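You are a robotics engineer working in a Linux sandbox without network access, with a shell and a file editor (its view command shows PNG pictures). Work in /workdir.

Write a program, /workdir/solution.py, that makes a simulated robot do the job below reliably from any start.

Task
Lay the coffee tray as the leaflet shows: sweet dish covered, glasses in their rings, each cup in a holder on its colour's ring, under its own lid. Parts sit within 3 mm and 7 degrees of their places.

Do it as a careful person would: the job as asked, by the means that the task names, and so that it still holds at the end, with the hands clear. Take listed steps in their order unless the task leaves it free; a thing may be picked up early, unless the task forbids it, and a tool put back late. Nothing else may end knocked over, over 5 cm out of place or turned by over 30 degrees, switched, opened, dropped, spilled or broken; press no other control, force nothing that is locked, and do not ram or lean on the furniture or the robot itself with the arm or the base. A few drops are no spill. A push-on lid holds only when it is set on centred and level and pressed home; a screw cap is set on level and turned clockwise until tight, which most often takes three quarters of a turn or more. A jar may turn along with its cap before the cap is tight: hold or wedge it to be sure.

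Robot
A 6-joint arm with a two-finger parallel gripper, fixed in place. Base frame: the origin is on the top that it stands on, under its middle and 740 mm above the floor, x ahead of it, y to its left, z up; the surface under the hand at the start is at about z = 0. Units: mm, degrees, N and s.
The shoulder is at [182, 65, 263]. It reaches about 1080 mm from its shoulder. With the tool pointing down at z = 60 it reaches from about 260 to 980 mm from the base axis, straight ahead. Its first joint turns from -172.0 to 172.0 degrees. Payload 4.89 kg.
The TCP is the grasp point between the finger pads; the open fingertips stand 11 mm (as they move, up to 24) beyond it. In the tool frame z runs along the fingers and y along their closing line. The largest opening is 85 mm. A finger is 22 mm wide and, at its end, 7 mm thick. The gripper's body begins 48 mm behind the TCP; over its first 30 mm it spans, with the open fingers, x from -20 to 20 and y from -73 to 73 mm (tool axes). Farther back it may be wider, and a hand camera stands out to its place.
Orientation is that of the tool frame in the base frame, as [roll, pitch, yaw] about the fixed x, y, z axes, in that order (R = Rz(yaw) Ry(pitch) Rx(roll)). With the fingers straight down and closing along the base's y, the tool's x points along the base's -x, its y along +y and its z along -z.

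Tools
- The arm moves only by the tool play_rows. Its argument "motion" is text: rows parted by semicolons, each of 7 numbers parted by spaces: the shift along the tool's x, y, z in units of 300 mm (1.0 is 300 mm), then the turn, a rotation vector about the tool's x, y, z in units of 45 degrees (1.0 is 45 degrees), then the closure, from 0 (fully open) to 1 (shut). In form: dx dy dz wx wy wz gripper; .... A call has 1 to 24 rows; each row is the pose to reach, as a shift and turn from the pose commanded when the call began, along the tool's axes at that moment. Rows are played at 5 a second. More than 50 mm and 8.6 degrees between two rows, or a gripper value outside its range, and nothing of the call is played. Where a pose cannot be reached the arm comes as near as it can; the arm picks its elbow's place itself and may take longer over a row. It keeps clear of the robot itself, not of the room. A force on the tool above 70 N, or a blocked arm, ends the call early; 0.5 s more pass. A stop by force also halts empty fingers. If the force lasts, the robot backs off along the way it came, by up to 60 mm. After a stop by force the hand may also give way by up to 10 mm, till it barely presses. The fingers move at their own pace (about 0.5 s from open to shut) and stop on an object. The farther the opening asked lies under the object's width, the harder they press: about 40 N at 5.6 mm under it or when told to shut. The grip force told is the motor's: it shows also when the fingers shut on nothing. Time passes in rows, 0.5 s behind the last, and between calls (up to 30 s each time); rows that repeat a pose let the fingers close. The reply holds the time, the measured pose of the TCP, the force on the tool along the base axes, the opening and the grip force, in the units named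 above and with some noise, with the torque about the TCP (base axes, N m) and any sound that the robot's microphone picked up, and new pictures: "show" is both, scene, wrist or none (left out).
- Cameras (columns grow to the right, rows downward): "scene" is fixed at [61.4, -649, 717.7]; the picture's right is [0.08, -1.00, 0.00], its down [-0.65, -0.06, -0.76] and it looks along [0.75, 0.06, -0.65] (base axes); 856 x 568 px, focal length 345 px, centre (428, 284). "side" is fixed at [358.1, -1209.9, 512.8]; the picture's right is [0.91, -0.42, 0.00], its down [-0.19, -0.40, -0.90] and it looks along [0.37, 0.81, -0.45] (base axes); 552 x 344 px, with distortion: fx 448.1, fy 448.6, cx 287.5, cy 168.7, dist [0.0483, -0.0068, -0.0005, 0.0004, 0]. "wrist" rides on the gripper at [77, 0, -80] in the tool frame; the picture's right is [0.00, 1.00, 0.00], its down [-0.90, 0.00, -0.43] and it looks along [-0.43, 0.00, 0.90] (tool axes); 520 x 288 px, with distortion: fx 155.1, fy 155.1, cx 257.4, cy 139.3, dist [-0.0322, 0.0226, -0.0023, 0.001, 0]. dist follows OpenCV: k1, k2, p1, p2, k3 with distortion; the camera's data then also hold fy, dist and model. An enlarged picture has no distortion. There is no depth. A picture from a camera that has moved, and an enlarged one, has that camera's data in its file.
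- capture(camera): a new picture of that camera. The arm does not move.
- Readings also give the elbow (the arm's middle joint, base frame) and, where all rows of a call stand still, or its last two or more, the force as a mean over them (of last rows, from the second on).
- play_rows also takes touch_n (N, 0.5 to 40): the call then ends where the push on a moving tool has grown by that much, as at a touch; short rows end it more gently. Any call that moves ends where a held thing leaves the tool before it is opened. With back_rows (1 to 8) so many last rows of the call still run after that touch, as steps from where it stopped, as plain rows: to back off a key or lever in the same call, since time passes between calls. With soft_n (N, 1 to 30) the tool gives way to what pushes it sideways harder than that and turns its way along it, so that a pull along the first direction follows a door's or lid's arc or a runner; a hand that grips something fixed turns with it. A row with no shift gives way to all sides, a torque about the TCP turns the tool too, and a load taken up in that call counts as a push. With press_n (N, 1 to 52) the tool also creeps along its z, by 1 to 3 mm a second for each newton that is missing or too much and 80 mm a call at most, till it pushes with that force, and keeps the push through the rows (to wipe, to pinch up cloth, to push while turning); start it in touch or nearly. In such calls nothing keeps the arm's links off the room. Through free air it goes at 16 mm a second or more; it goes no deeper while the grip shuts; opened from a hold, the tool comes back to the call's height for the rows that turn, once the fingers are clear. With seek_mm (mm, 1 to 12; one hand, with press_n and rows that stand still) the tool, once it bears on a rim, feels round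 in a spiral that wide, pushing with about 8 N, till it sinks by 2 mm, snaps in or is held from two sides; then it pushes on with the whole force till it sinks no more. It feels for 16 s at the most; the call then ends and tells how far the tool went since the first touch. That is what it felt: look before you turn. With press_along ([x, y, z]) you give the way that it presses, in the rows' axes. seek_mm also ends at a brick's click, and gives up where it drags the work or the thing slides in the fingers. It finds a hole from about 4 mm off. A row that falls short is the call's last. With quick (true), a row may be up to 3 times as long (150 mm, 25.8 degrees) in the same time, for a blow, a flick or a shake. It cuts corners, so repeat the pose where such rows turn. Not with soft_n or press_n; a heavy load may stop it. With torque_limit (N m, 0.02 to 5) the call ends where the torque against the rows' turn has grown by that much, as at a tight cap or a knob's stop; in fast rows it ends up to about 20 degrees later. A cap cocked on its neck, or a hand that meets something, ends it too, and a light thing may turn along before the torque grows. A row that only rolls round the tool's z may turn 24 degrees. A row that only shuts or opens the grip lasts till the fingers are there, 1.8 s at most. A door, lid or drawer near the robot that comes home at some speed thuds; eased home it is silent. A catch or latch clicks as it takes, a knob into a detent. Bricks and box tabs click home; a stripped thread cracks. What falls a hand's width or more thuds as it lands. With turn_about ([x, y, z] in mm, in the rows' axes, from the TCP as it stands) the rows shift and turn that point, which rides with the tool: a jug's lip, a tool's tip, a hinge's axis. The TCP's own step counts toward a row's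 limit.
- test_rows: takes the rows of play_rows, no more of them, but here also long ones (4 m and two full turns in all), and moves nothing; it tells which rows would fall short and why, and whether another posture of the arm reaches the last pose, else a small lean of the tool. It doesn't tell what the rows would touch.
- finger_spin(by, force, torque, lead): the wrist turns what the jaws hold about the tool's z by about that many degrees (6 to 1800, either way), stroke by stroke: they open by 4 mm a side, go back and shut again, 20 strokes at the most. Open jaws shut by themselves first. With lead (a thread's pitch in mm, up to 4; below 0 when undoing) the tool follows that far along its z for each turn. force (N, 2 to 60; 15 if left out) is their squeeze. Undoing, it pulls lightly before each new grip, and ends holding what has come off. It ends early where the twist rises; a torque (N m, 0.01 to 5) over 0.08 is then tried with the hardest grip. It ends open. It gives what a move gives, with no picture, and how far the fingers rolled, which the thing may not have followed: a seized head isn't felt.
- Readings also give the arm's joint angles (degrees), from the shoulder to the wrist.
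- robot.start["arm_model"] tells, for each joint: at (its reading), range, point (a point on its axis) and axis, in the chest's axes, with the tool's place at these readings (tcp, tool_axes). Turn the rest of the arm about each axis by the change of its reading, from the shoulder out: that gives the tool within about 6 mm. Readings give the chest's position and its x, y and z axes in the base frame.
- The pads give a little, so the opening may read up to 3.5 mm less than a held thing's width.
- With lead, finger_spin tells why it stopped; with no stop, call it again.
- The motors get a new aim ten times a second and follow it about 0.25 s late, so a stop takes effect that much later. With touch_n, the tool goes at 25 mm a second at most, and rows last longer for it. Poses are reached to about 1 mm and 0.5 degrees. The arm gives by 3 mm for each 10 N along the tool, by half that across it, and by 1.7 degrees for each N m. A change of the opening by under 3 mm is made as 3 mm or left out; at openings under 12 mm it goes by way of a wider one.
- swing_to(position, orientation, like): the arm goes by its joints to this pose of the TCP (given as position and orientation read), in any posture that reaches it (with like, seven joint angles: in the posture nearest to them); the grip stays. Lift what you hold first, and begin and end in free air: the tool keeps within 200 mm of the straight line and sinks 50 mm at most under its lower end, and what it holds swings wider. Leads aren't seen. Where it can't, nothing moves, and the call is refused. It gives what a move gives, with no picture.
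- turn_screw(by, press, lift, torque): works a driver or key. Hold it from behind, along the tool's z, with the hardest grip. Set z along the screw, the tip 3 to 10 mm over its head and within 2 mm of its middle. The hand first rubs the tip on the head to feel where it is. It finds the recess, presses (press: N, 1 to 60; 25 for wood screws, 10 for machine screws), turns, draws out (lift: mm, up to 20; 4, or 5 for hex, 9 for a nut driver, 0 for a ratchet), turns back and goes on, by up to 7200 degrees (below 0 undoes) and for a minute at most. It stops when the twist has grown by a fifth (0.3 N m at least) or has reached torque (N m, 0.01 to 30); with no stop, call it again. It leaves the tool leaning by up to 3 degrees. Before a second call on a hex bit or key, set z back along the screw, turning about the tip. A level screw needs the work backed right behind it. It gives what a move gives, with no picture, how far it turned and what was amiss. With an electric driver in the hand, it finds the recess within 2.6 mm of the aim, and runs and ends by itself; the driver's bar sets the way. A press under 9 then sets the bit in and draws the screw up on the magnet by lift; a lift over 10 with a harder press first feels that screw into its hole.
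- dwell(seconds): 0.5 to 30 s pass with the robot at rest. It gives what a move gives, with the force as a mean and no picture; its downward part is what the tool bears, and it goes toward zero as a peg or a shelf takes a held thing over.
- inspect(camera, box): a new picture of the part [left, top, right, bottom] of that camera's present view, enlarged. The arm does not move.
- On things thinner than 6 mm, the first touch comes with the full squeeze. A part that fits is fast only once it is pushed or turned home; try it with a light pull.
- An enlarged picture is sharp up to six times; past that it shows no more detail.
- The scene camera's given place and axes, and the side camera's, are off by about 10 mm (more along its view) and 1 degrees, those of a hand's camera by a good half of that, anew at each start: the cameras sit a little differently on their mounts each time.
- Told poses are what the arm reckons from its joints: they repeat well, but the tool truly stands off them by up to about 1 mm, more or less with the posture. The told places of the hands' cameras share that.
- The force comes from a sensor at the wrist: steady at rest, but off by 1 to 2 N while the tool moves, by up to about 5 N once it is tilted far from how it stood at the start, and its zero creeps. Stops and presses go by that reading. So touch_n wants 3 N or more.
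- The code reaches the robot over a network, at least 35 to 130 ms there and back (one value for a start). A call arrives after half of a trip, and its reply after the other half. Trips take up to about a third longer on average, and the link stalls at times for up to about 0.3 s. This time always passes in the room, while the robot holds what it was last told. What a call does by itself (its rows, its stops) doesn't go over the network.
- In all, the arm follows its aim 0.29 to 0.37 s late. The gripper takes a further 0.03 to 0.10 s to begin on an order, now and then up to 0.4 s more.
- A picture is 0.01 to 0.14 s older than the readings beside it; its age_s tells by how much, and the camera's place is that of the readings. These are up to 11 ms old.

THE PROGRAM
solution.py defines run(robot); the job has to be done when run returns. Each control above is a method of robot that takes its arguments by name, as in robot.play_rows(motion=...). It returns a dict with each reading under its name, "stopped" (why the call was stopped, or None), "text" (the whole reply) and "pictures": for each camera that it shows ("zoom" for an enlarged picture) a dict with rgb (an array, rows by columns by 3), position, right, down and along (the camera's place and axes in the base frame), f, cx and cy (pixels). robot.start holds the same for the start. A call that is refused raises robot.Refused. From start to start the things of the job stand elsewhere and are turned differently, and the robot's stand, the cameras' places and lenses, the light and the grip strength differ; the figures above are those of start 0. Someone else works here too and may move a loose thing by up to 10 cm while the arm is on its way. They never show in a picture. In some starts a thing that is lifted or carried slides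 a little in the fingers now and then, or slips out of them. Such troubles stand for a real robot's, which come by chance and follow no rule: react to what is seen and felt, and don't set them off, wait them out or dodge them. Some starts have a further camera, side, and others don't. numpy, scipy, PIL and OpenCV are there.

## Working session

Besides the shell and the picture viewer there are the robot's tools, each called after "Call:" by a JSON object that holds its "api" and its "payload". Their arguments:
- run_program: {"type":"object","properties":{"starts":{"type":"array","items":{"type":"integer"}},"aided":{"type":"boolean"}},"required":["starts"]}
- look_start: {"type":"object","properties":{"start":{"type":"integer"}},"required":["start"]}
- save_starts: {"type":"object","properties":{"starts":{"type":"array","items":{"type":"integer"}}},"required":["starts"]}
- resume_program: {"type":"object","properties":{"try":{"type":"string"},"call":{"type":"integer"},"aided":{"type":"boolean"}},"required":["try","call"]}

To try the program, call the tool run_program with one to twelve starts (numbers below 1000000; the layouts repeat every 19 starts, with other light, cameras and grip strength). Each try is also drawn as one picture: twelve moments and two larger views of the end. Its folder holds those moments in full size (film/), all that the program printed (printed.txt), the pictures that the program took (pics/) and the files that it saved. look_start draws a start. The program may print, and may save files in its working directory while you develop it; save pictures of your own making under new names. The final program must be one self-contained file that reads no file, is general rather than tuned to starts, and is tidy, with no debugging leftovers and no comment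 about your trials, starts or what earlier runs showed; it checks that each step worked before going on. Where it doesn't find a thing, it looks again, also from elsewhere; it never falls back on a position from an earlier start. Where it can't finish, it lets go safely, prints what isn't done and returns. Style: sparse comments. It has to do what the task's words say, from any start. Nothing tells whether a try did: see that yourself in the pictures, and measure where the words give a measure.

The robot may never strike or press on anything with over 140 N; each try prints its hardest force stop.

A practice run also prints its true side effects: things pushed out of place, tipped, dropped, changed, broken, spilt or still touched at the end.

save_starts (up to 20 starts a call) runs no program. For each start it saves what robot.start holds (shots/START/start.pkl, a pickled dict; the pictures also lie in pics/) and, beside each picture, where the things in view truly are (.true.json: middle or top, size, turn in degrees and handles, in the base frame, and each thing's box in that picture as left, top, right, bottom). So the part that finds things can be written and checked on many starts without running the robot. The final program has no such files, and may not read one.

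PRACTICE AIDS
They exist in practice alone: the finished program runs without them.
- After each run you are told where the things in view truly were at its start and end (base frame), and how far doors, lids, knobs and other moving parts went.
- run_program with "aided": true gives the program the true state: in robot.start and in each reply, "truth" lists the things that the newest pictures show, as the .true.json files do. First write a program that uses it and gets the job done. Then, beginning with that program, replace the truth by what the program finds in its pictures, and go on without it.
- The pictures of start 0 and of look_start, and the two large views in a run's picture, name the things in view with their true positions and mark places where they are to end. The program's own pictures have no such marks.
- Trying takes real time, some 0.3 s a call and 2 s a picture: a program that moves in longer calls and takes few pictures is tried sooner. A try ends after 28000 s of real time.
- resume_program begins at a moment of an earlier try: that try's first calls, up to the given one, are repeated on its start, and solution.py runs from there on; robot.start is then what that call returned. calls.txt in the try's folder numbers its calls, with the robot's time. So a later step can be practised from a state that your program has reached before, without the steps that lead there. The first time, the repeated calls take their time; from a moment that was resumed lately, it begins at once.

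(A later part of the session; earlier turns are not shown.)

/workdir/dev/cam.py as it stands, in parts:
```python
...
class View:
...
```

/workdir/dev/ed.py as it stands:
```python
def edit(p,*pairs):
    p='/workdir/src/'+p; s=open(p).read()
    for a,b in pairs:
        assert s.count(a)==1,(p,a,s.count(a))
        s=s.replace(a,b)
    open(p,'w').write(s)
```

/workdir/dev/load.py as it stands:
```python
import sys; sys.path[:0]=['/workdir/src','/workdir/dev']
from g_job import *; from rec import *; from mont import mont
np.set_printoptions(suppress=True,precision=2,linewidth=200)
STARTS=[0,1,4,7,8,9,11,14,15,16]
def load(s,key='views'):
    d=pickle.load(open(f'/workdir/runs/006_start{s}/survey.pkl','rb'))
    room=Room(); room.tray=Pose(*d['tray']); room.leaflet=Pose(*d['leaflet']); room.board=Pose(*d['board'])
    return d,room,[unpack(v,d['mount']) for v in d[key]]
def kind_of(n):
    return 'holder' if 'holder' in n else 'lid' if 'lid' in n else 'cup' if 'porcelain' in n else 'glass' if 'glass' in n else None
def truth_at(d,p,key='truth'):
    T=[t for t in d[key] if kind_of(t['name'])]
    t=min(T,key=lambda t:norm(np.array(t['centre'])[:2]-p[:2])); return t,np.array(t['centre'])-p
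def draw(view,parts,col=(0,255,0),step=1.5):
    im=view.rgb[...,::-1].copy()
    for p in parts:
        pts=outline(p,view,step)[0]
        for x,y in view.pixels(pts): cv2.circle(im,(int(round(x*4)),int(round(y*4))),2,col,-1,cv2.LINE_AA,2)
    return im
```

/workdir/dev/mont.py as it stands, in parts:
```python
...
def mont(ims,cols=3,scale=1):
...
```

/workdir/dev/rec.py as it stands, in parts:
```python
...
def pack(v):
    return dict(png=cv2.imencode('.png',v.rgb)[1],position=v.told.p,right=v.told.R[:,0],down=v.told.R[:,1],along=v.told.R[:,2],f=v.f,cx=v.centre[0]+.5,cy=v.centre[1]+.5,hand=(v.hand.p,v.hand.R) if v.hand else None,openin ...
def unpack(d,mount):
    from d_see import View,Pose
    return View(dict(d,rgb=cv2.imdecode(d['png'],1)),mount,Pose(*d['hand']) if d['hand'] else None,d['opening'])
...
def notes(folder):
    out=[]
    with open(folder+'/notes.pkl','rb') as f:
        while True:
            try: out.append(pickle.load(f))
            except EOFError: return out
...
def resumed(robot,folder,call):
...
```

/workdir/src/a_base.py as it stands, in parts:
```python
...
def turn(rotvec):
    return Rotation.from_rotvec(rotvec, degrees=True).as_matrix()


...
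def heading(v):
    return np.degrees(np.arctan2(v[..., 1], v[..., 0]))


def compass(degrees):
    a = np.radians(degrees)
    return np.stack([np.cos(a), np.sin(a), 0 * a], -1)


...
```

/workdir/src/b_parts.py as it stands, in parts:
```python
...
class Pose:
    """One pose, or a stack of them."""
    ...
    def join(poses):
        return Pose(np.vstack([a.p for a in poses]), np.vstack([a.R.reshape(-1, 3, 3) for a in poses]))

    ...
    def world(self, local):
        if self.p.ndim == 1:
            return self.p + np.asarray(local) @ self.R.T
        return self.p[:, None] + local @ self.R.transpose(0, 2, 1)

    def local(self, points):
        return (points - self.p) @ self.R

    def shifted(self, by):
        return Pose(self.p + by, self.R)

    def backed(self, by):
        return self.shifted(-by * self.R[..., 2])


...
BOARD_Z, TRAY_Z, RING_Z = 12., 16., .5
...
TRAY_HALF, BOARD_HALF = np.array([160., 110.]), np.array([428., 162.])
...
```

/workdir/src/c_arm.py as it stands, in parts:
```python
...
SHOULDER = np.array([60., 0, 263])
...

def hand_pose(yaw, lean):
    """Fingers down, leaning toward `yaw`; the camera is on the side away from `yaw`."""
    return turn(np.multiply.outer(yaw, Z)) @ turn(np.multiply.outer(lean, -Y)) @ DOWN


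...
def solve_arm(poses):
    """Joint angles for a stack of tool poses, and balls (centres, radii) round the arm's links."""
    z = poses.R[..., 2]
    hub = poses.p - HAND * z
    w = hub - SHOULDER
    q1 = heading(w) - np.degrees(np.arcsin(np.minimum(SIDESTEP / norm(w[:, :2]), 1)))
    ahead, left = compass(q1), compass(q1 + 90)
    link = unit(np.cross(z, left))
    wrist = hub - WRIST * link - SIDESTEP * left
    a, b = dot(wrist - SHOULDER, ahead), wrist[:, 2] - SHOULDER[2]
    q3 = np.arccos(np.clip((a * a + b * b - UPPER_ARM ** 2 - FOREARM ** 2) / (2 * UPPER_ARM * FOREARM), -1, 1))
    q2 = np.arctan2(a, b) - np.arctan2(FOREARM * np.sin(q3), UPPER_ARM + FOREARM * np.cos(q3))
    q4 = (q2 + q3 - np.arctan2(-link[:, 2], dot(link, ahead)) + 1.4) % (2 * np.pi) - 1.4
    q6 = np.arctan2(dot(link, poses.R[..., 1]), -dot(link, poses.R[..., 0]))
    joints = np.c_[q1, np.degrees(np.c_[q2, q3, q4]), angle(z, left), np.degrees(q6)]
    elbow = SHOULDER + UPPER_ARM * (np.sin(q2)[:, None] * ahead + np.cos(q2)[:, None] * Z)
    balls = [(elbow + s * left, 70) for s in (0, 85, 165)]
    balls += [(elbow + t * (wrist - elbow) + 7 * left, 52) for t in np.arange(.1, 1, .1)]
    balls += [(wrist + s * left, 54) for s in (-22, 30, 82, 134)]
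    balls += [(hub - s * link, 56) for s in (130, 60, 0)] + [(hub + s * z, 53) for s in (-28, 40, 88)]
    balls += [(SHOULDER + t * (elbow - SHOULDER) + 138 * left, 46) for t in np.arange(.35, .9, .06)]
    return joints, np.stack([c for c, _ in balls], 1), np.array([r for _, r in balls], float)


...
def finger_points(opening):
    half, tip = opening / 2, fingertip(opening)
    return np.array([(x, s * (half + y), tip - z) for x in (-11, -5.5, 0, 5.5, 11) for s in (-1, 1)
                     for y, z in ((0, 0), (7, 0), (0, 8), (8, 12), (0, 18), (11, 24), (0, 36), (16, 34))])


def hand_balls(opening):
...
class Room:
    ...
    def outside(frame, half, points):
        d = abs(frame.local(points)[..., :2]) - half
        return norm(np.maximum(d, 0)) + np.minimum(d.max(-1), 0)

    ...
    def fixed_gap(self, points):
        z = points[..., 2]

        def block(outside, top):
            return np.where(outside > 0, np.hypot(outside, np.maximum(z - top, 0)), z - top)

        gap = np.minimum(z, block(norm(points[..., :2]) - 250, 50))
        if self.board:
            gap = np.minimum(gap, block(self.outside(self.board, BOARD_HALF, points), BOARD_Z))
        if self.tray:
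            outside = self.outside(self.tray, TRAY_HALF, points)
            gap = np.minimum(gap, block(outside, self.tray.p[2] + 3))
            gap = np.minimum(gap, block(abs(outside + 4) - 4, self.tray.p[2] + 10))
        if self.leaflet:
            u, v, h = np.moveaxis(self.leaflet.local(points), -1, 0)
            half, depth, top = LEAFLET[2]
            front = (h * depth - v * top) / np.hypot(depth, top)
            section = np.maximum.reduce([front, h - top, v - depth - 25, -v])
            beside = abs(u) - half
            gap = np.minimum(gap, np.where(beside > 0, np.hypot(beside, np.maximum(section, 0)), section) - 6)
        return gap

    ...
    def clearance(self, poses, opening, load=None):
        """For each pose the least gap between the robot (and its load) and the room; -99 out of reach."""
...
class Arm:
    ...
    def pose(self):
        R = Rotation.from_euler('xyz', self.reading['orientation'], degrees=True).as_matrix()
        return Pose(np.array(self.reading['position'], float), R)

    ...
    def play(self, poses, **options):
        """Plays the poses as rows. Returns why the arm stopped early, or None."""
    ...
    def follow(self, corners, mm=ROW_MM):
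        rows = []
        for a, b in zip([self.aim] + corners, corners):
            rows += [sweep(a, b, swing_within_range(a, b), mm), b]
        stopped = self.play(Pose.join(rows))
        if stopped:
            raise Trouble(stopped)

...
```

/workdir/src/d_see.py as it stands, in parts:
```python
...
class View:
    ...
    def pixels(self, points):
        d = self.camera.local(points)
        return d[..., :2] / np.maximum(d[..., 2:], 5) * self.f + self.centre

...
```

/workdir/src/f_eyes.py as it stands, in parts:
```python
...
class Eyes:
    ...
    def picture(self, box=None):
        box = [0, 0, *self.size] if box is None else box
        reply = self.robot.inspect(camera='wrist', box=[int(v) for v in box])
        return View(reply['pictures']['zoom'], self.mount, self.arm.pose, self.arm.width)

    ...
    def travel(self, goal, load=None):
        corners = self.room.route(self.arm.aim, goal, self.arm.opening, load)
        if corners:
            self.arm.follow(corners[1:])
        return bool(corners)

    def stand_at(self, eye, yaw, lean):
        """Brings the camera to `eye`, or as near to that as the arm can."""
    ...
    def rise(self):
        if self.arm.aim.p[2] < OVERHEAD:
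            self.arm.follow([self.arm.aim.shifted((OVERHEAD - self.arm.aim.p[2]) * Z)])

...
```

View /tmp/m.png

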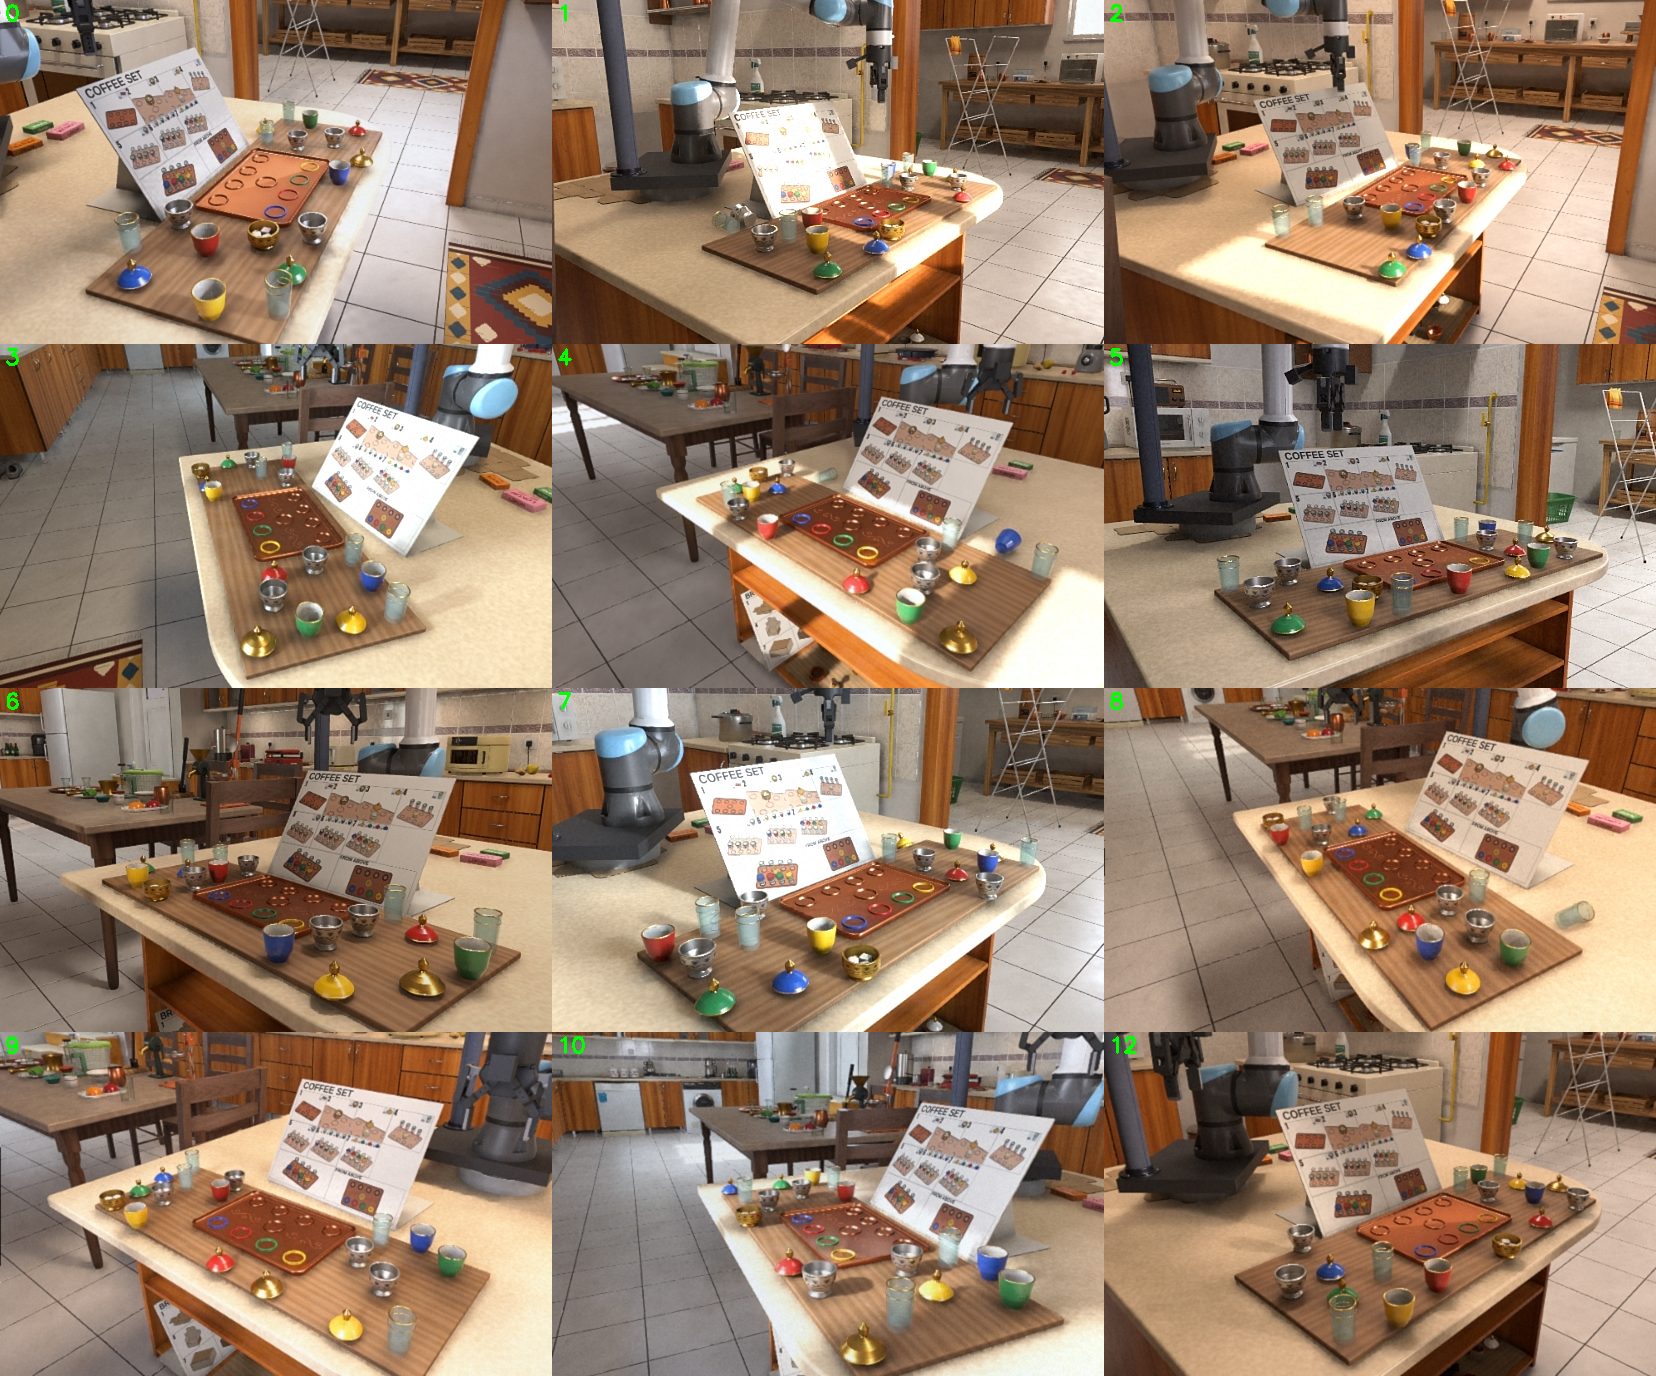

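```bash
cd /workdir; cat > solution.py <<'EOF'
import sys; sys.path[:0]=['/workdir/src','/workdir/dev']
from g_job import *
from rec import *
np.set_printoptions(suppress=True,precision=1,linewidth=200)
def run(robot):
    robot,job=resumed(robot,'021_start11',96); arm=job.arm; room=job.room; eyes=job.eyes
    r=robot.start; print([l for l in r['text'].split('\n') if l.startswith(('joint','elbow'))], solve_arm(Pose.join([arm.pose]))[0])
    ims=[]
    for cam in ('side','scene'):
        p=robot.capture(camera=cam)['pictures'][cam]; v=View(p); im=p['rgb'][...,::-1].copy()
        cv2.polylines(im,[v.pixels(room.leaflet.world(LEAFLET)).astype(np.int32)],True,(255,0,255),1); ims.append(im)
    arm.follow([arm.aim.backed(85)])
    eyes.rise()
    for eye,yaw,lean in (((450,-450,480),200,35),((450,-300,450),225,35),((600,-200,420),150,30)):
        if eyes.stand_at(np.array(eye,float),yaw,lean):
            v=eyes.picture(); ims.append(v.rgb[::-1,::-1,::-1].copy()); print(v.eye)
            pickle.dump((pack(v),eyes.mount),open(f'v{len(ims)}.pkl','wb'))
    from mont import mont
    cv2.imwrite('/tmp/m.png',mont(ims,2))
EOF
```

```text
(no output)
```

Call:
{"api": "resume_program", "payload": {"try": "021_start11", "call": 96}}

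```text
start 11: the program ran to its end; ended at 162 s after 12 calls; force stops 0; side effects: none; picture: runs/022_start11/film.png
truly, at the start (base frame, mm): coffee tray middle [654.0, -315.0, 19.0], turned 45.0 degrees; cup holder middle [310.0, -540.0, 35.0], turned -118.0 degrees; blue porcelain cup middle [724.0, 25.0, 23.0], turned -169.0 degrees; blue cup lid middle [665.0, -556.0, 34.0], turned 59.0 degrees; small water glass middle [397.0, -468.0, 45.0], turned 179.0 degrees; cup holder middle [913.0, -293.0, 35.0], turned 142.0 degrees; red porcelain cup middle [735.0, -480.0, 36.0], turned -60.0 degrees; red cup lid middle [837.0, -382.0, 34.0], turned 175.0 degrees; small water glass middle [513.0, -677.0, 45.0], turned 62.0 degrees; cup holder middle [363.0, -602.0, 35.0], turned -56.0 degrees; green porcelain cup middle [991.0, -223.0, 36.0], turned -73.0 degrees; green cup lid middle [316.0, -430.0, 28.0], turned -127.0 degrees; small water glass middle [747.0, -108.0, 45.0], turned 133.0 degrees; cup holder middle [803.0, -156.0, 35.0], turned 45.0 degrees; yellow porcelain cup middle [456.0, -544.0, 36.0], turned 40.0 degrees; yellow cup lid middle [864.0, -95.0, 34.0], turned 45.0 degrees
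truly, at the end (base frame, mm): coffee tray middle [654.0, -315.0, 19.0], turned 45.0 degrees; cup holder middle [310.0, -540.0, 35.0], turned -118.0 degrees; blue porcelain cup middle [724.0, 25.0, 23.0], turned -169.0 degrees; blue cup lid middle [665.0, -556.0, 34.0], turned 59.0 degrees; small water glass middle [397.0, -468.0, 45.0], turned 179.0 degrees; cup holder middle [913.0, -293.0, 35.0], turned 142.0 degrees; red porcelain cup middle [735.0, -480.0, 36.0], turned -60.0 degrees; red cup lid middle [837.0, -382.0, 34.0], turned 175.0 degrees; small water glass middle [513.0, -677.0, 45.0], turned 62.0 degrees; cup holder middle [363.0, -602.0, 35.0], turned -56.0 degrees; green porcelain cup middle [991.0, -223.0, 36.0], turned -73.0 degrees; green cup lid middle [316.0, -430.0, 28.0], turned -127.0 degrees; small water glass middle [747.0, -108.0, 45.0], turned 133.0 degrees; cup holder middle [803.0, -156.0, 35.0], turned 45.0 degrees; yellow porcelain cup middle [456.0, -544.0, 36.0], turned 40.0 degrees; yellow cup lid middle [864.0, -95.0, 34.0], turned 45.0 degrees
['joint angles: [-17.5, 79.6, 0.0, 26.4, 133.8, 86.6, -6.7]', 'elbow: [461.0, -119.0, 339.9]', "joints allow a turn about the tool's z of: [180.0, -160.0]"] [[-17.5  79.6  26.4 133.9  86.5  -6.7]]
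[ 460.8 -447.6  479.8]
[ 458.3 -293.3  449.8]
[ 608.4 -206.8  420.6]
```

View /tmp/m.png

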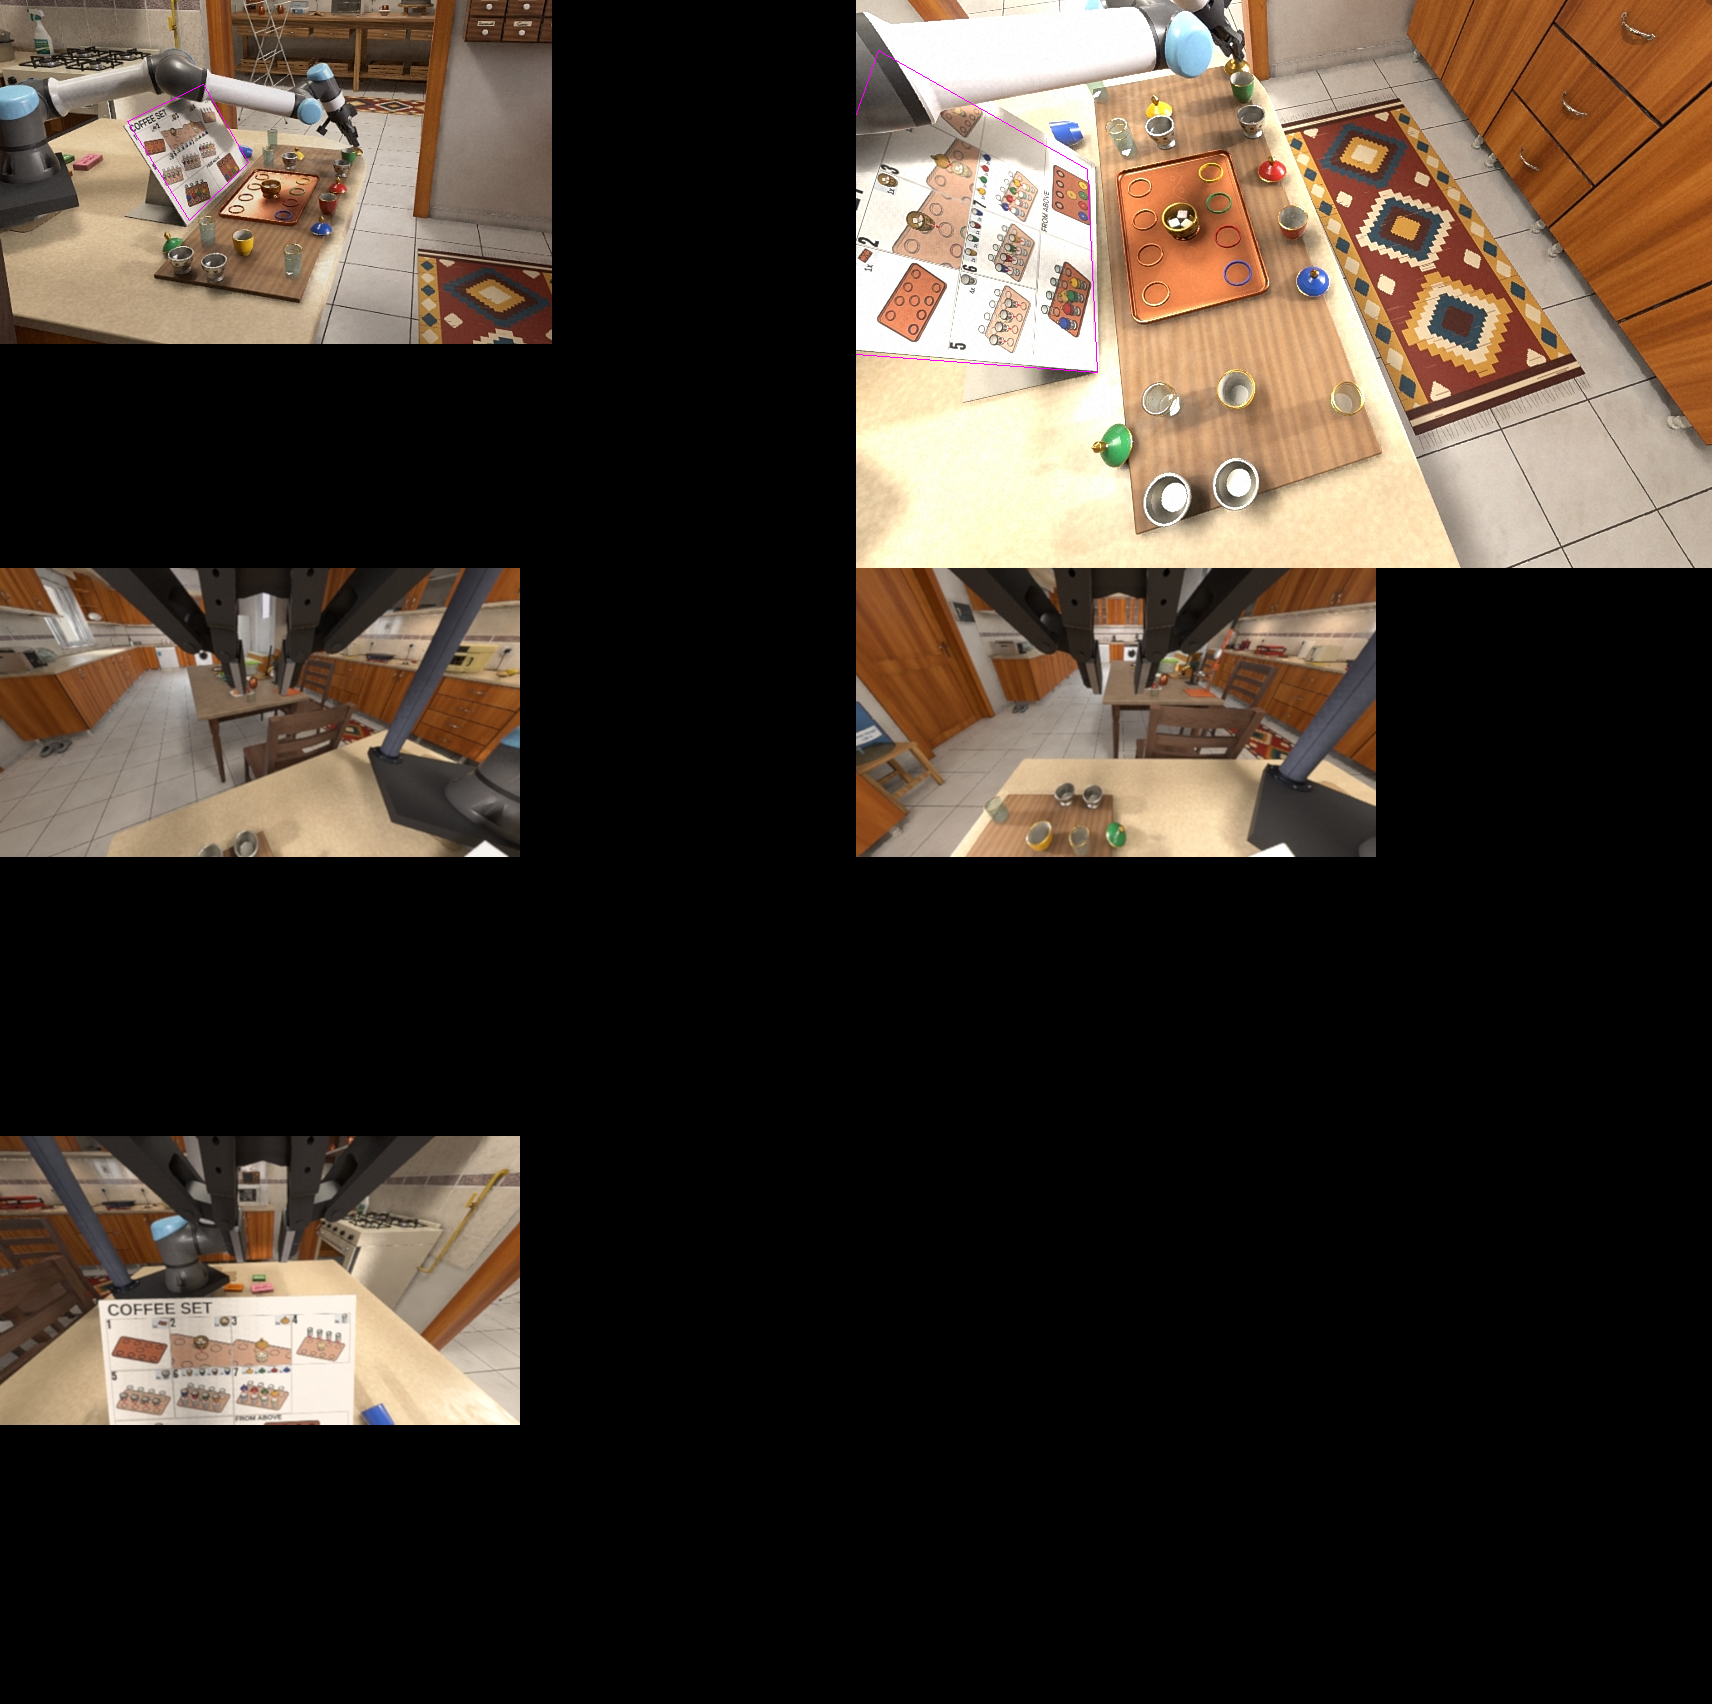

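```bash
cd /workdir; python - <<'EOF'
import sys; sys.path[:0]=['/workdir/dev']
from load import *
V=[unpack(*pickle.load(open(f'runs/022_start11/v{k}.pkl','rb'))) for k in (3,4)]
room=notes('/workdir/runs/021_start11')[0]['room']
def ray(v,x,y): return v.camera.R@np.r_[(np.array([519-x,287-y])-v.centre)/v.f,1]
def tri(a,b):
    A=np.c_[ray(V[0],*a),-ray(V[1],*b)]; t=np.linalg.lstsq(A,V[1].eye-V[0].eye,rcond=None)[0]; return V[0].eye+t[0]*A[:,0]
for a,b in (((268,718-568),(1150-856,707-568)),((352,703-568),(1263-856,709-568))):
    p=tri(a,b); print(p.round(),room.board.local(p).round())
for x,y in ((1022,759),(1140,760),(1260,760)):
    d=ray(V[1],x-856,y-568); p=V[1].eye-d*V[1].eye[2]/d[2]; print('edge',p.round(),room.board.local(p).round())
print('base',room.board.local(np.zeros(3)),'contact',room.board.local(np.array([23,-601,207.])),room.board.local(np.array([53,-576,237.])))
for s in STARTS:
    d=pickle.load(open(f'/tmp/parts{s}.pkl','rb'))[1]; print(s,d.board.local(np.zeros(3)).round(),round(heading(d.board.R[:,0])),d.board.local(d.leaflet.p).round())
EOF
cat > solution.py <<'EOF'
import sys; sys.path[:0]=['/workdir/src','/workdir/dev']
from g_job import *
from rec import *
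np.set_printoptions(suppress=True,precision=1,linewidth=200)
def fk(q1,q2,q3=22.,lean=55.):
    a,l=compass(q1),compass(q1+90); d=lambda q:np.sin(np.radians(q))*a+np.cos(np.radians(q))*Z
    hub=SHOULDER+425*d(q2)+392*d(q2+q3)+134*l+100*d(90-lean); R=hand_pose(q1,lean)
    return Pose(hub+242*R[:,2],R)
def run(robot):
    robot,job=resumed(robot,'021_start11',96); arm=job.arm; room=job.room; eyes=job.eyes
    arm.follow([arm.aim.backed(85)]); arm.follow([fk(-17,66)])
    for q1 in (-3,-10,-14,-17,-20,-24,-31,-38,-45,-55):
        arm.follow([fk(q,66) for q in np.linspace(solve_arm(Pose.join([arm.aim]))[0][0,0],q1,4)[1:]])
        arm.follow([fk(q1,75)])
        for q2 in np.arange(75.3,86,.3):
            g=fk(q1,q2); arm.play(Pose.join([g,g,g]))
            t=[l for l in arm.reading['text'].split('\n') if 'leant' in l]
            if t: break
        C=room.leaflet.world(LEAFLET); edge=C[2]+(C[3]-C[2])*np.linspace(0,1,400)[:,None]
        a,l=compass(q1),compass(q1+90); d=np.sin(np.radians(q2))*a+np.cos(np.radians(q2))*Z; n=np.cross(d,l)
        E=(edge-SHOULDER)@np.c_[d,l,n]
        cut=[E[abs(E[:,1]-s).argmin()] for s in (7,70,138,200)]
        print(q1,round(q2,1),t,*cut)
        arm.follow([fk(q1,66)])
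EOF
```

```text
[ -36. -599.  193.] [-688.  312.  193.]
[-286. -279.  204.] [-638.  714.  204.]
edge [ 403. -892.    0.] [-586. -207.    0.]
edge [  65. -555.   -0.] [-586.  271.   -0.]
edge [-285. -215.    0.] [-591.  759.    0.]
base [-237.86  708.1     0.  ] contact [-647.79  268.    207.  ] [-608.91  264.36  237.  ]
0 [-241.  760.    0.] 45 [  1. 172.   0.]
1 [-191.  610.    0.] 45 [  4. 175.   0.]
4 [-290.  659.    0.] 45 [  4. 196.   0.]
7 [-240.  710.    0.] 45 [  2. 173.   0.]
8 [-292.  758.    0.] 45 [ 20. 214.   0.]
9 [310. 658.   0.] 90 [  3. 221.   0.]
11 [-238.  708.    0.] 45 [  4. 186.   0.]
14 [-290.  659.    0.] 45 [  2. 181.   0.]
15 [-342.  707.    0.] 45 [ -4. 172.   0.]
16 [-239.  760.    0.] 45 [  6. 200.   0.]
```

Call:
{"api": "resume_program", "payload": {"try": "021_start11", "call": 96}}

```text
start 11: the program ran to its end; ended at 438 s after 204 calls; force stops 0; side effects: none; picture: runs/023_start11/film.png
truly, at the start (base frame, mm): coffee tray middle [654.0, -315.0, 19.0], turned 45.0 degrees; cup holder middle [310.0, -540.0, 35.0], turned -118.0 degrees; blue porcelain cup middle [724.0, 25.0, 23.0], turned -169.0 degrees; blue cup lid middle [665.0, -556.0, 34.0], turned 59.0 degrees; small water glass middle [397.0, -468.0, 45.0], turned 179.0 degrees; cup holder middle [913.0, -293.0, 35.0], turned 142.0 degrees; red porcelain cup middle [735.0, -480.0, 36.0], turned -60.0 degrees; red cup lid middle [837.0, -382.0, 34.0], turned 175.0 degrees; small water glass middle [513.0, -677.0, 45.0], turned 62.0 degrees; cup holder middle [363.0, -602.0, 35.0], turned -56.0 degrees; green porcelain cup middle [991.0, -223.0, 36.0], turned -73.0 degrees; green cup lid middle [316.0, -430.0, 28.0], turned -127.0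 degrees; small water glass middle [747.0, -108.0, 45.0], turned 133.0 degrees; cup holder middle [803.0, -156.0, 35.0], turned 45.0 degrees; yellow porcelain cup middle [456.0, -544.0, 36.0], turned 40.0 degrees; yellow cup lid middle [864.0, -95.0, 34.0], turned 45.0 degrees
truly, at the end (base frame, mm): coffee tray middle [654.0, -315.0, 19.0], turned 45.0 degrees; cup holder middle [310.0, -540.0, 35.0], turned -118.0 degrees; blue porcelain cup middle [724.0, 25.0, 23.0], turned -169.0 degrees; blue cup lid middle [665.0, -556.0, 34.0], turned 59.0 degrees; small water glass middle [397.0, -468.0, 45.0], turned 179.0 degrees; cup holder middle [913.0, -293.0, 35.0], turned 142.0 degrees; red porcelain cup middle [735.0, -480.0, 36.0], turned -60.0 degrees; red cup lid middle [837.0, -382.0, 34.0], turned 175.0 degrees; small water glass middle [513.0, -677.0, 45.0], turned 62.0 degrees; cup holder middle [363.0, -602.0, 35.0], turned -56.0 degrees; green porcelain cup middle [991.0, -223.0, 36.0], turned -73.0 degrees; green cup lid middle [316.0, -430.0, 28.0], turned -127.0 degrees; small water glass middle [747.0, -108.0, 45.0], turned 133.0 degrees; cup holder middle [803.0, -156.0, 35.0], turned 45.0 degrees; yellow porcelain cup middle [456.0, -544.0, 36.0], turned 40.0 degrees; yellow cup lid middle [864.0, -95.0, 34.0], turned 45.0 degrees
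-3 80.4 ['the forearm leant on something, up to 7 N'] [447.3   7.2 -80.7] [506.   69.7 -90.7] [520.3  85.  -93.1] [520.3  85.  -93.1]
-10 81.3 ['the forearm leant on something, up to 7 N'] [403.4   6.8 -66.8] [449.9  70.2 -73.9] [499.5 137.8 -81.5] [507.6 148.8 -82.7]
-14 80.7 ['the upper arm leant on something, up to 7 N'] [383.3   6.9 -67.8] [423.   69.9 -74.3] [466.1 138.2 -81.4] [495.2 184.3 -86.2]
-17 80.1 ['the upper arm leant on something, up to 11 N'] [370.4   7.1 -69.7] [405.8  70.3 -75.9] [443.7 138.  -82.5] [478.5 200.3 -88.6]
-20 79.2 ['the upper arm leant on something, up to 11 N'] [358.7   7.1 -73.5] [389.7  70.1 -79.4] [423.  137.9 -85.8] [453.6 200.  -91.6]
-24 78.6 ['the upper arm leant on something, up to 6 N'] [346.3   7.3 -74.9] [371.6  69.5 -80. ] [399.4 137.5 -85.6] [424.7 199.7 -90.7]
-31 78.3 ['the upper arm leant on something, up to 5 N'] [330.5   6.8 -73.5] [347.7  69.7 -77.1] [366.2 137.6 -80.9] [383.4 200.5 -84.5]
-38 79.2 ['the upper arm leant on something, up to 14 N'] [322.3   7.4 -66.6] [331.5  69.9 -68.3] [341.6 137.6 -70.3] [350.9 200.  -72. ]
-45 82.2 ['the upper arm leant on something, up to 8 N'] [320.9   7.5 -49. ] [322.6  69.6 -49.2] [324.5 138.  -49.5] [326.2 200.1 -49.7]
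-55 81.3 ['the upper arm leant on something, up to 10 N'] [315.4  53.3 -53.3] [313.  70. -53.] [303.1 137.7 -51.4] [294.  200.2 -50. ]
```

```bash
cd /workdir; cat > solution.py <<'EOF'
import sys; sys.path[:0]=['/workdir/src','/workdir/dev']
from g_job import *
from rec import *
np.set_printoptions(suppress=True,precision=1,linewidth=200)
def run(robot):
    robot,job=resumed(robot,'021_start11',96); arm=job.arm; room=job.room; eyes=job.eyes
    arm.follow([arm.aim.backed(85)]); eyes.rise(); arm.opening=30
    def probe(name,pose,way):
        far=pose.shifted(-way*60)
        if not eyes.travel(far): return print(name,'no way')
        def gaps(p):
            J,L,r=solve_arm(Pose.join([p])); return (room.gap(L)-r)[0],J[0]
        t=-60
        while gaps(pose.shifted(way*t))[0].min()>22 and t<200: t+=1
        arm.follow([pose.shifted(way*t)],15)
        for k in range(30):
            t+=1.5; g=pose.shifted(way*t); arm.play(Pose.join([g,g]))
            txt=[l for l in arm.reading['text'].split('\n') if 'leant' in l]
            if txt or arm.reading['stopped'] or room.gap(g.world(hand_balls(30)[0])).min()<40 and (room.gap(g.world(hand_balls(30)[0]))-hand_balls(30)[1]).min()<5: break
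        G,J=gaps(g); print(name,txt,'ball',G.argmin(),round(G.min(),1),J.round())
        arm.follow([far],20)
    for lean,yaw in ((90,110),(75,110),(60,110),(90,90),(110,100)):
        # wrist over the bare table behind the board's far end
        R=hand_pose(float(yaw)-110+180,-float(lean))
        hub=np.array([520.,380,230]) ; pose=Pose(hub+242*R[:,2],R)
        probe(f'table {lean} {yaw}',pose,-Z)
    C=room.leaflet.world(LEAFLET); mid=(C[2]+C[3])/2; front=-room.leaflet.R[:,1]
    for lean,side,d in ((0,0,100),(0,150,100),(-30,0,90),(-30,-100,60),(30,0,100),(0,0,45)):
        R=hand_pose(heading(front)+180,-float(lean)) if lean>0 else hand_pose(heading(front),float(lean))
        hub=mid+front*d+side*room.leaflet.R[:,0]+110*Z
        probe(f'leaflet {lean} {side} {d}',Pose(hub+242*R[:,2],R),-Z)
EOF
```

```text
(no output)
```

Call:
{"api": "resume_program", "payload": {"try": "021_start11", "call": 96}}

```text
start 11: the program ran to its end; ended at 239 s after 63 calls; force stops 0; side effects: none; picture: runs/024_start11/film.png
truly, at the start (base frame, mm): coffee tray middle [654.0, -315.0, 19.0], turned 45.0 degrees; cup holder middle [310.0, -540.0, 35.0], turned -118.0 degrees; blue porcelain cup middle [724.0, 25.0, 23.0], turned -169.0 degrees; blue cup lid middle [665.0, -556.0, 34.0], turned 59.0 degrees; small water glass middle [397.0, -468.0, 45.0], turned 179.0 degrees; cup holder middle [913.0, -293.0, 35.0], turned 142.0 degrees; red porcelain cup middle [735.0, -480.0, 36.0], turned -60.0 degrees; red cup lid middle [837.0, -382.0, 34.0], turned 175.0 degrees; small water glass middle [513.0, -677.0, 45.0], turned 62.0 degrees; cup holder middle [363.0, -602.0, 35.0], turned -56.0 degrees; green porcelain cup middle [991.0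, -223.0, 36.0], turned -73.0 degrees; green cup lid middle [316.0, -430.0, 28.0], turned -127.0 degrees; small water glass middle [747.0, -108.0, 45.0], turned 133.0 degrees; cup holder middle [803.0, -156.0, 35.0], turned 45.0 degrees; yellow porcelain cup middle [456.0, -544.0, 36.0], turned 40.0 degrees; yellow cup lid middle [864.0, -95.0, 34.0], turned 45.0 degrees
truly, at the end (base frame, mm): coffee tray middle [654.0, -315.0, 19.0], turned 45.0 degrees; cup holder middle [310.0, -540.0, 35.0], turned -118.0 degrees; blue porcelain cup middle [724.0, 25.0, 23.0], turned -169.0 degrees; blue cup lid middle [665.0, -556.0, 34.0], turned 59.0 degrees; small water glass middle [397.0, -468.0, 45.0], turned 179.0 degrees; cup holder middle [913.0, -293.0, 35.0], turned 142.0 degrees; red porcelain cup middle [735.0, -480.0, 36.0], turned -60.0 degrees; red cup lid middle [837.0, -382.0, 34.0], turned 175.0 degrees; small water glass middle [513.0, -677.0, 45.0], turned 62.0 degrees; cup holder middle [363.0, -602.0, 35.0], turned -56.0 degrees; green porcelain cup middle [991.0, -223.0, 36.0], turned -73.0 degrees; green cup lid middle [316.0, -430.0, 28.0], turned -127.0 degrees; small water glass middle [747.0, -108.0, 45.0], turned 133.0 degrees; cup holder middle [803.0, -156.0, 35.0], turned 45.0 degrees; yellow porcelain cup middle [456.0, -544.0, 36.0], turned 40.0 degrees; yellow cup lid middle [864.0, -95.0, 34.0], turned 45.0 degrees
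table 90 110 no way
table 75 110 no way
table 60 110 ['the forearm leant on something, up to 29 N'] ball 16 -15.7 [  27.   66.   93.  217.  113. -166.]
table 90 90 no way
table 110 100 no way
leaflet 0 0 100 no way
leaflet 0 150 100 no way
leaflet -30 0 90 no way
leaflet -30 -100 60 no way
leaflet 30 0 100 ['the forearm leant on something, up to 6 N'] ball 16 -20.2 [ -36.   24.  126.  179.   95. -171.]
leaflet 0 0 45 no way
```

```bash
cd /workdir; cat > solution.py <<'EOF'
import sys; sys.path[:0]=['/workdir/src','/workdir/dev']
from g_job import *
from rec import *
np.set_printoptions(suppress=True,precision=0,linewidth=200)
def run(robot):
    robot,job=resumed(robot,'021_start11',96); arm=job.arm; room=job.room; eyes=job.eyes
    arm.follow([arm.aim.backed(85)]); eyes.rise(); arm.opening=30
    def probe(name,pose,way):
        far=pose.shifted(-way*60)
        if not eyes.travel(far): return print(name,'no way',solve_arm(Pose.join([far]))[0],room.clearance(Pose.join([far]),30))
        def gaps(p):
            J,L,r=solve_arm(Pose.join([p])); return (room.gap(L)-r)[0],J[0]
        t=-60
        while gaps(pose.shifted(way*t))[0].min()>12 and t<200: t+=1
        arm.follow([pose.shifted(way*t)],15)
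        for k in range(30):
            t+=1.5; g=pose.shifted(way*t); arm.play(Pose.join([g,g]))
            txt=[l for l in arm.reading['text'].split('\n') if 'leant' in l]
            if txt or arm.reading['stopped'] or room.gap(g.world(finger_points(30))).min()<8 or (room.gap(g.world(hand_balls(30)[0]))-hand_balls(30)[1]).min()<5: break
        G,J=gaps(g); print(name,txt,G[10:22],J.round())
        arm.follow([far],20)
    def at(hub,yaw,lean):
        R=hand_pose(float(yaw),float(lean))@turn(90*Z); return Pose(hub+242*R[:,2],R)
    for lean,yaw in ((80,25),(60,25),(80,-10),(80,60)):
        probe(f'table {lean} {yaw}',at(np.array([520.,380,230]),yaw,lean),-Z)
    C=room.leaflet.world(LEAFLET); mid=(C[2]+C[3])/2; front=-room.leaflet.R[:,1]
    for lean,side,d in ((0,-100,100),(30,-100,100),(-25,-100,90),(0,-100,55),(-25,-100,20),(50,-100,30)):
        hub=mid+front*d+side*room.leaflet.R[:,0]+130*Z
        probe(f'leaflet {lean} {side} {d}',at(hub,heading(front),lean),-Z)
EOF
```

```text
(no output)
```

Call:
{"api": "resume_program", "payload": {"try": "021_start11", "call": 96}}

```text
start 11: the program ran to its end; ended at 260 s after 80 calls; force stops 0; side effects: none; picture: runs/025_start11/film.png
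truly, at the start (base frame, mm): coffee tray middle [654.0, -315.0, 19.0], turned 45.0 degrees; cup holder middle [310.0, -540.0, 35.0], turned -118.0 degrees; blue porcelain cup middle [724.0, 25.0, 23.0], turned -169.0 degrees; blue cup lid middle [665.0, -556.0, 34.0], turned 59.0 degrees; small water glass middle [397.0, -468.0, 45.0], turned 179.0 degrees; cup holder middle [913.0, -293.0, 35.0], turned 142.0 degrees; red porcelain cup middle [735.0, -480.0, 36.0], turned -60.0 degrees; red cup lid middle [837.0, -382.0, 34.0], turned 175.0 degrees; small water glass middle [513.0, -677.0, 45.0], turned 62.0 degrees; cup holder middle [363.0, -602.0, 35.0], turned -56.0 degrees; green porcelain cup middle [991.0, -223.0, 36.0], turned -73.0 degrees; green cup lid middle [316.0, -430.0, 28.0], turned -127.0 degrees; small water glass middle [747.0, -108.0, 45.0], turned 133.0 degrees; cup holder middle [803.0, -156.0, 35.0], turned 45.0 degrees; yellow porcelain cup middle [456.0, -544.0, 36.0], turned 40.0 degrees; yellow cup lid middle [864.0, -95.0, 34.0], turned 45.0 degrees
truly, at the end (base frame, mm): coffee tray middle [654.0, -315.0, 19.0], turned 45.0 degrees; cup holder middle [310.0, -540.0, 35.0], turned -118.0 degrees; blue porcelain cup middle [724.0, 25.0, 23.0], turned -169.0 degrees; blue cup lid middle [665.0, -556.0, 34.0], turned 59.0 degrees; small water glass middle [397.0, -468.0, 45.0], turned 179.0 degrees; cup holder middle [913.0, -293.0, 35.0], turned 142.0 degrees; red porcelain cup middle [735.0, -480.0, 36.0], turned -60.0 degrees; red cup lid middle [837.0, -382.0, 34.0], turned 175.0 degrees; small water glass middle [513.0, -677.0, 45.0], turned 62.0 degrees; cup holder middle [363.0, -602.0, 35.0], turned -56.0 degrees;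 green porcelain cup middle [991.0, -223.0, 36.0], turned -73.0 degrees; green cup lid middle [316.0, -430.0, 28.0], turned -127.0 degrees; small water glass middle [747.0, -108.0, 45.0], turned 133.0 degrees; cup holder middle [803.0, -156.0, 35.0], turned 45.0 degrees; yellow porcelain cup middle [456.0, -544.0, 36.0], turned 40.0 degrees; yellow cup lid middle [864.0, -95.0, 34.0], turned 45.0 degrees
table 80 25 no way [[ 27.  54.  92. 226.  92.  90.]] [-99.]
table 60 25 [] [ 93.  57.  18.  18.  18.  18. -10.  51. 103. 120.  86.  62.] [ 27.  66.  93. 218.  91.  91.]
table 80 -10 no way [[ 27.  53.  93. 224. 126.  97.]] [-99.]
table 80 60 no way [[ 27.  53.  93. 224.  57.  83.]] [-99.]
leaflet 0 -100 100 [] [83. 49. 24. 12. 12. 12. 10. 10. 61. 78. 44. 20.] [-49.  17. 133. 150.  90.  88.]
leaflet 30 -100 100 [] [ 56.  21.   0. -17. -17. -17. -34.  11.  71.  74.  74.  74.] [-49.  23. 132. 185.  89.  88.]
leaflet -25 -100 90 no way [[-49.  -3. 123.  95.  91.  88.]] [-29.]
leaflet 0 -100 55 no way [[-49.  -5. 133. 127.  90.  87.]] [-16.]
leaflet -25 -100 20 no way [[-50. -13. 132.  93.  91.  87.]] [-19.]
leaflet 50 -100 30 ['the forearm leant on something, up to 8 N'] [ 82.  47.  21.   9.   9.   9. -16.  38.  84. 105.  61.  70.] [-50.  14. 139. 203.  88.  88.]
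```

```bash
cd /workdir; python - <<'EOF'
import sys; sys.path[:0]=['/workdir/dev']
from ed import edit
edit('c_arm.py',
("""    balls = [(elbow + s * left, 70) for s in (0, 85, 165)]
    balls += [(elbow + t * (wrist - elbow) + 7 * left, 52) for t in np.arange(.1, 1, .1)]
    balls += [(wrist + s * left, 54) for s in (-22, 30, 82, 134)]
    balls += [(hub - s * link, 56) for s in (130, 60, 0)] + [(hub + s * z, 53) for s in (-28, 40, 88)]
    balls += [(SHOULDER + t * (elbow - SHOULDER) + 138 * left, 46) for t in np.arange(.35, .9, .06)]
""","""    upper, fore = elbow - SHOULDER, wrist - elbow
    balls = [(elbow + t * fore + 7 * left, 50) for t in np.arange(.2, .95, .1)]
    balls += [(elbow + .04 * fore + s * left, 73) for s in (5, 55)]
    balls += [(SHOULDER + .925 * upper + s * left, 83) for s in (110, 145)]
    balls += [(SHOULDER + t * upper + 138 * left, 46) for t in np.arange(.35, .8, .06)]
    balls += [(wrist - .02 * fore + s * left, r) for s, r in ((-5, 70), (30, 70), (82, 56), (134, 56))]
    balls += [(hub - s * link, r) for s, r in ((125, 52), (60, 56), (0, 56))]
    balls += [(hub + s * z, 53) for s in (-28, 40, 88)]
"""),
("""        if self.board:
            gap = np.minimum(gap, block(self.outside(self.board, BOARD_HALF, points), BOARD_Z))
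""","""        if self.board:
            gap = np.minimum(gap, block(self.outside(self.board, BOARD_HALF, points), BOARD_Z))
            for half, top in UNSEEN:
                gap = np.minimum(gap, block(-self.outside(self.board, BOARD_HALF + half, points), top))
"""),
("""

def hand_pose(""","""UNSEEN = [((170, 1000), 225), ((170, 300), 45)]  # so far beyond the board's end and side, keep above this height


def hand_pose("""),
)
EOF
sed -i 's/^OVER_LOOSE = \(.*\)moved$/OVER_LOOSE = \1moved\n/' src/c_arm.py; sed -n 10,20p src/c_arm.py;  (python dev/tplan.py 9 1 4 7 0 > /tmp/o1 & python dev/tplan.py 8 11 14 15 16 >/tmp/o2; wait); cat /tmp/o1 /tmp/o2
```

```text
OPENING = 85.
DOWN = np.diag([-1., 1, -1])
ROW_MM, ROW_DEG = 45., 8.
OVER_LOOSE = 86.  # fingers and load travel above the tallest loose part, as things may have been moved

UNSEEN = [((170, 1000), 225), ((170, 300), 45)]  # so far beyond the board's end and side, keep above this height


def hand_pose(yaw, lean):
    """Fingers down, leaning toward `yaw`; the camera is on the side away from `yaw`."""
    return turn(np.multiply.outer(yaw, Z)) @ turn(np.multiply.outer(lean, -Y)) @ DOWN
9 4s dish(t0) lean -35 c10.5 ->spot t0; blue cup(t0) lean 7 c1.0; yellow cup(t0) lean 14 c2.0; blue lid(t0) lean 7 c1.0; green lid(t0) lean 21 c3.0
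1 11s glass(t88) lean -90 c8.1 ->spot t88; glass(t88) lean -70 c4.3 ->spot t0 3s; holder(t77) lean -80 c4.7 ->spot t0 4s
4 11s cover(t0) lean 21 c3.0; glass(t88) lean -70 c4.3 ->spot t0; blue cup(t83) lean -90 c5.1 ->spot t83 4s; blue cup(t83) lean 50 c3.0 ->spot t0; green cup(t0) lean 14 c2.0
7 3s cover(t0) lean 7 c1.0; glass(t0) lean 28 c9.0; holder(t0) lean 7 c1.0; blue cup(t0) lean 7 c1.0; yellow lid(t29) lean -21 c3.5
0 2s cover(t0) lean 14 c2.0; holder(t0) lean 7 c1.0; red lid(t0) lean 28 c4.0
8 6s cover(t0) lean 21 c3.0; glass(t88) lean -70 c4.3 ->spot t0; blue cup(t0) lean 21 c3.0; green cup(t0) lean 14 c2.0; red lid(t0) lean 7 c1.0; yellow lid(t0) lean 42 c7.5 ->spot t0
11 8s cover(t0) lean 42 c7.5 ->spot t0; blue cup(t80) lean 90 c4.6 ->spot t84 4s; blue cup(t84) lean 50 c3.0 ->spot t0; green cup(t0) lean 14 c2.0; green lid(t25) lean 7 c1.0
14 3s cover(t0) lean 21 c3.0; glass(t88) lean -70 c4.3 ->spot t0; red lid(t0) lean 7 c1.0
15 3s cover FAIL; holder(t0) lean 28 c4.0; red cup(t67) lean -30 c2.7; green cup(t0) lean 7 c1.0; red lid(t0) lean 7 c1.0; yellow lid(t26) lean -21 c3.5
16 11s cover(t0) lean 28 c4.0; glass(t86) lean 90 c4.6 ->spot t88 4s; glass(t88) lean -60 c4.9 ->spot t0; glass(t88) lean -60 c3.9 ->spot t0; holder(t0) lean 21 c3.0; blue cup(t0) lean 14 c2.0; green cup(t0) lean 7 c1.0; yellow cup(t85) lean -50 c2.5 ->spot t0; red lid(t0) lean 7 c1.0
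```

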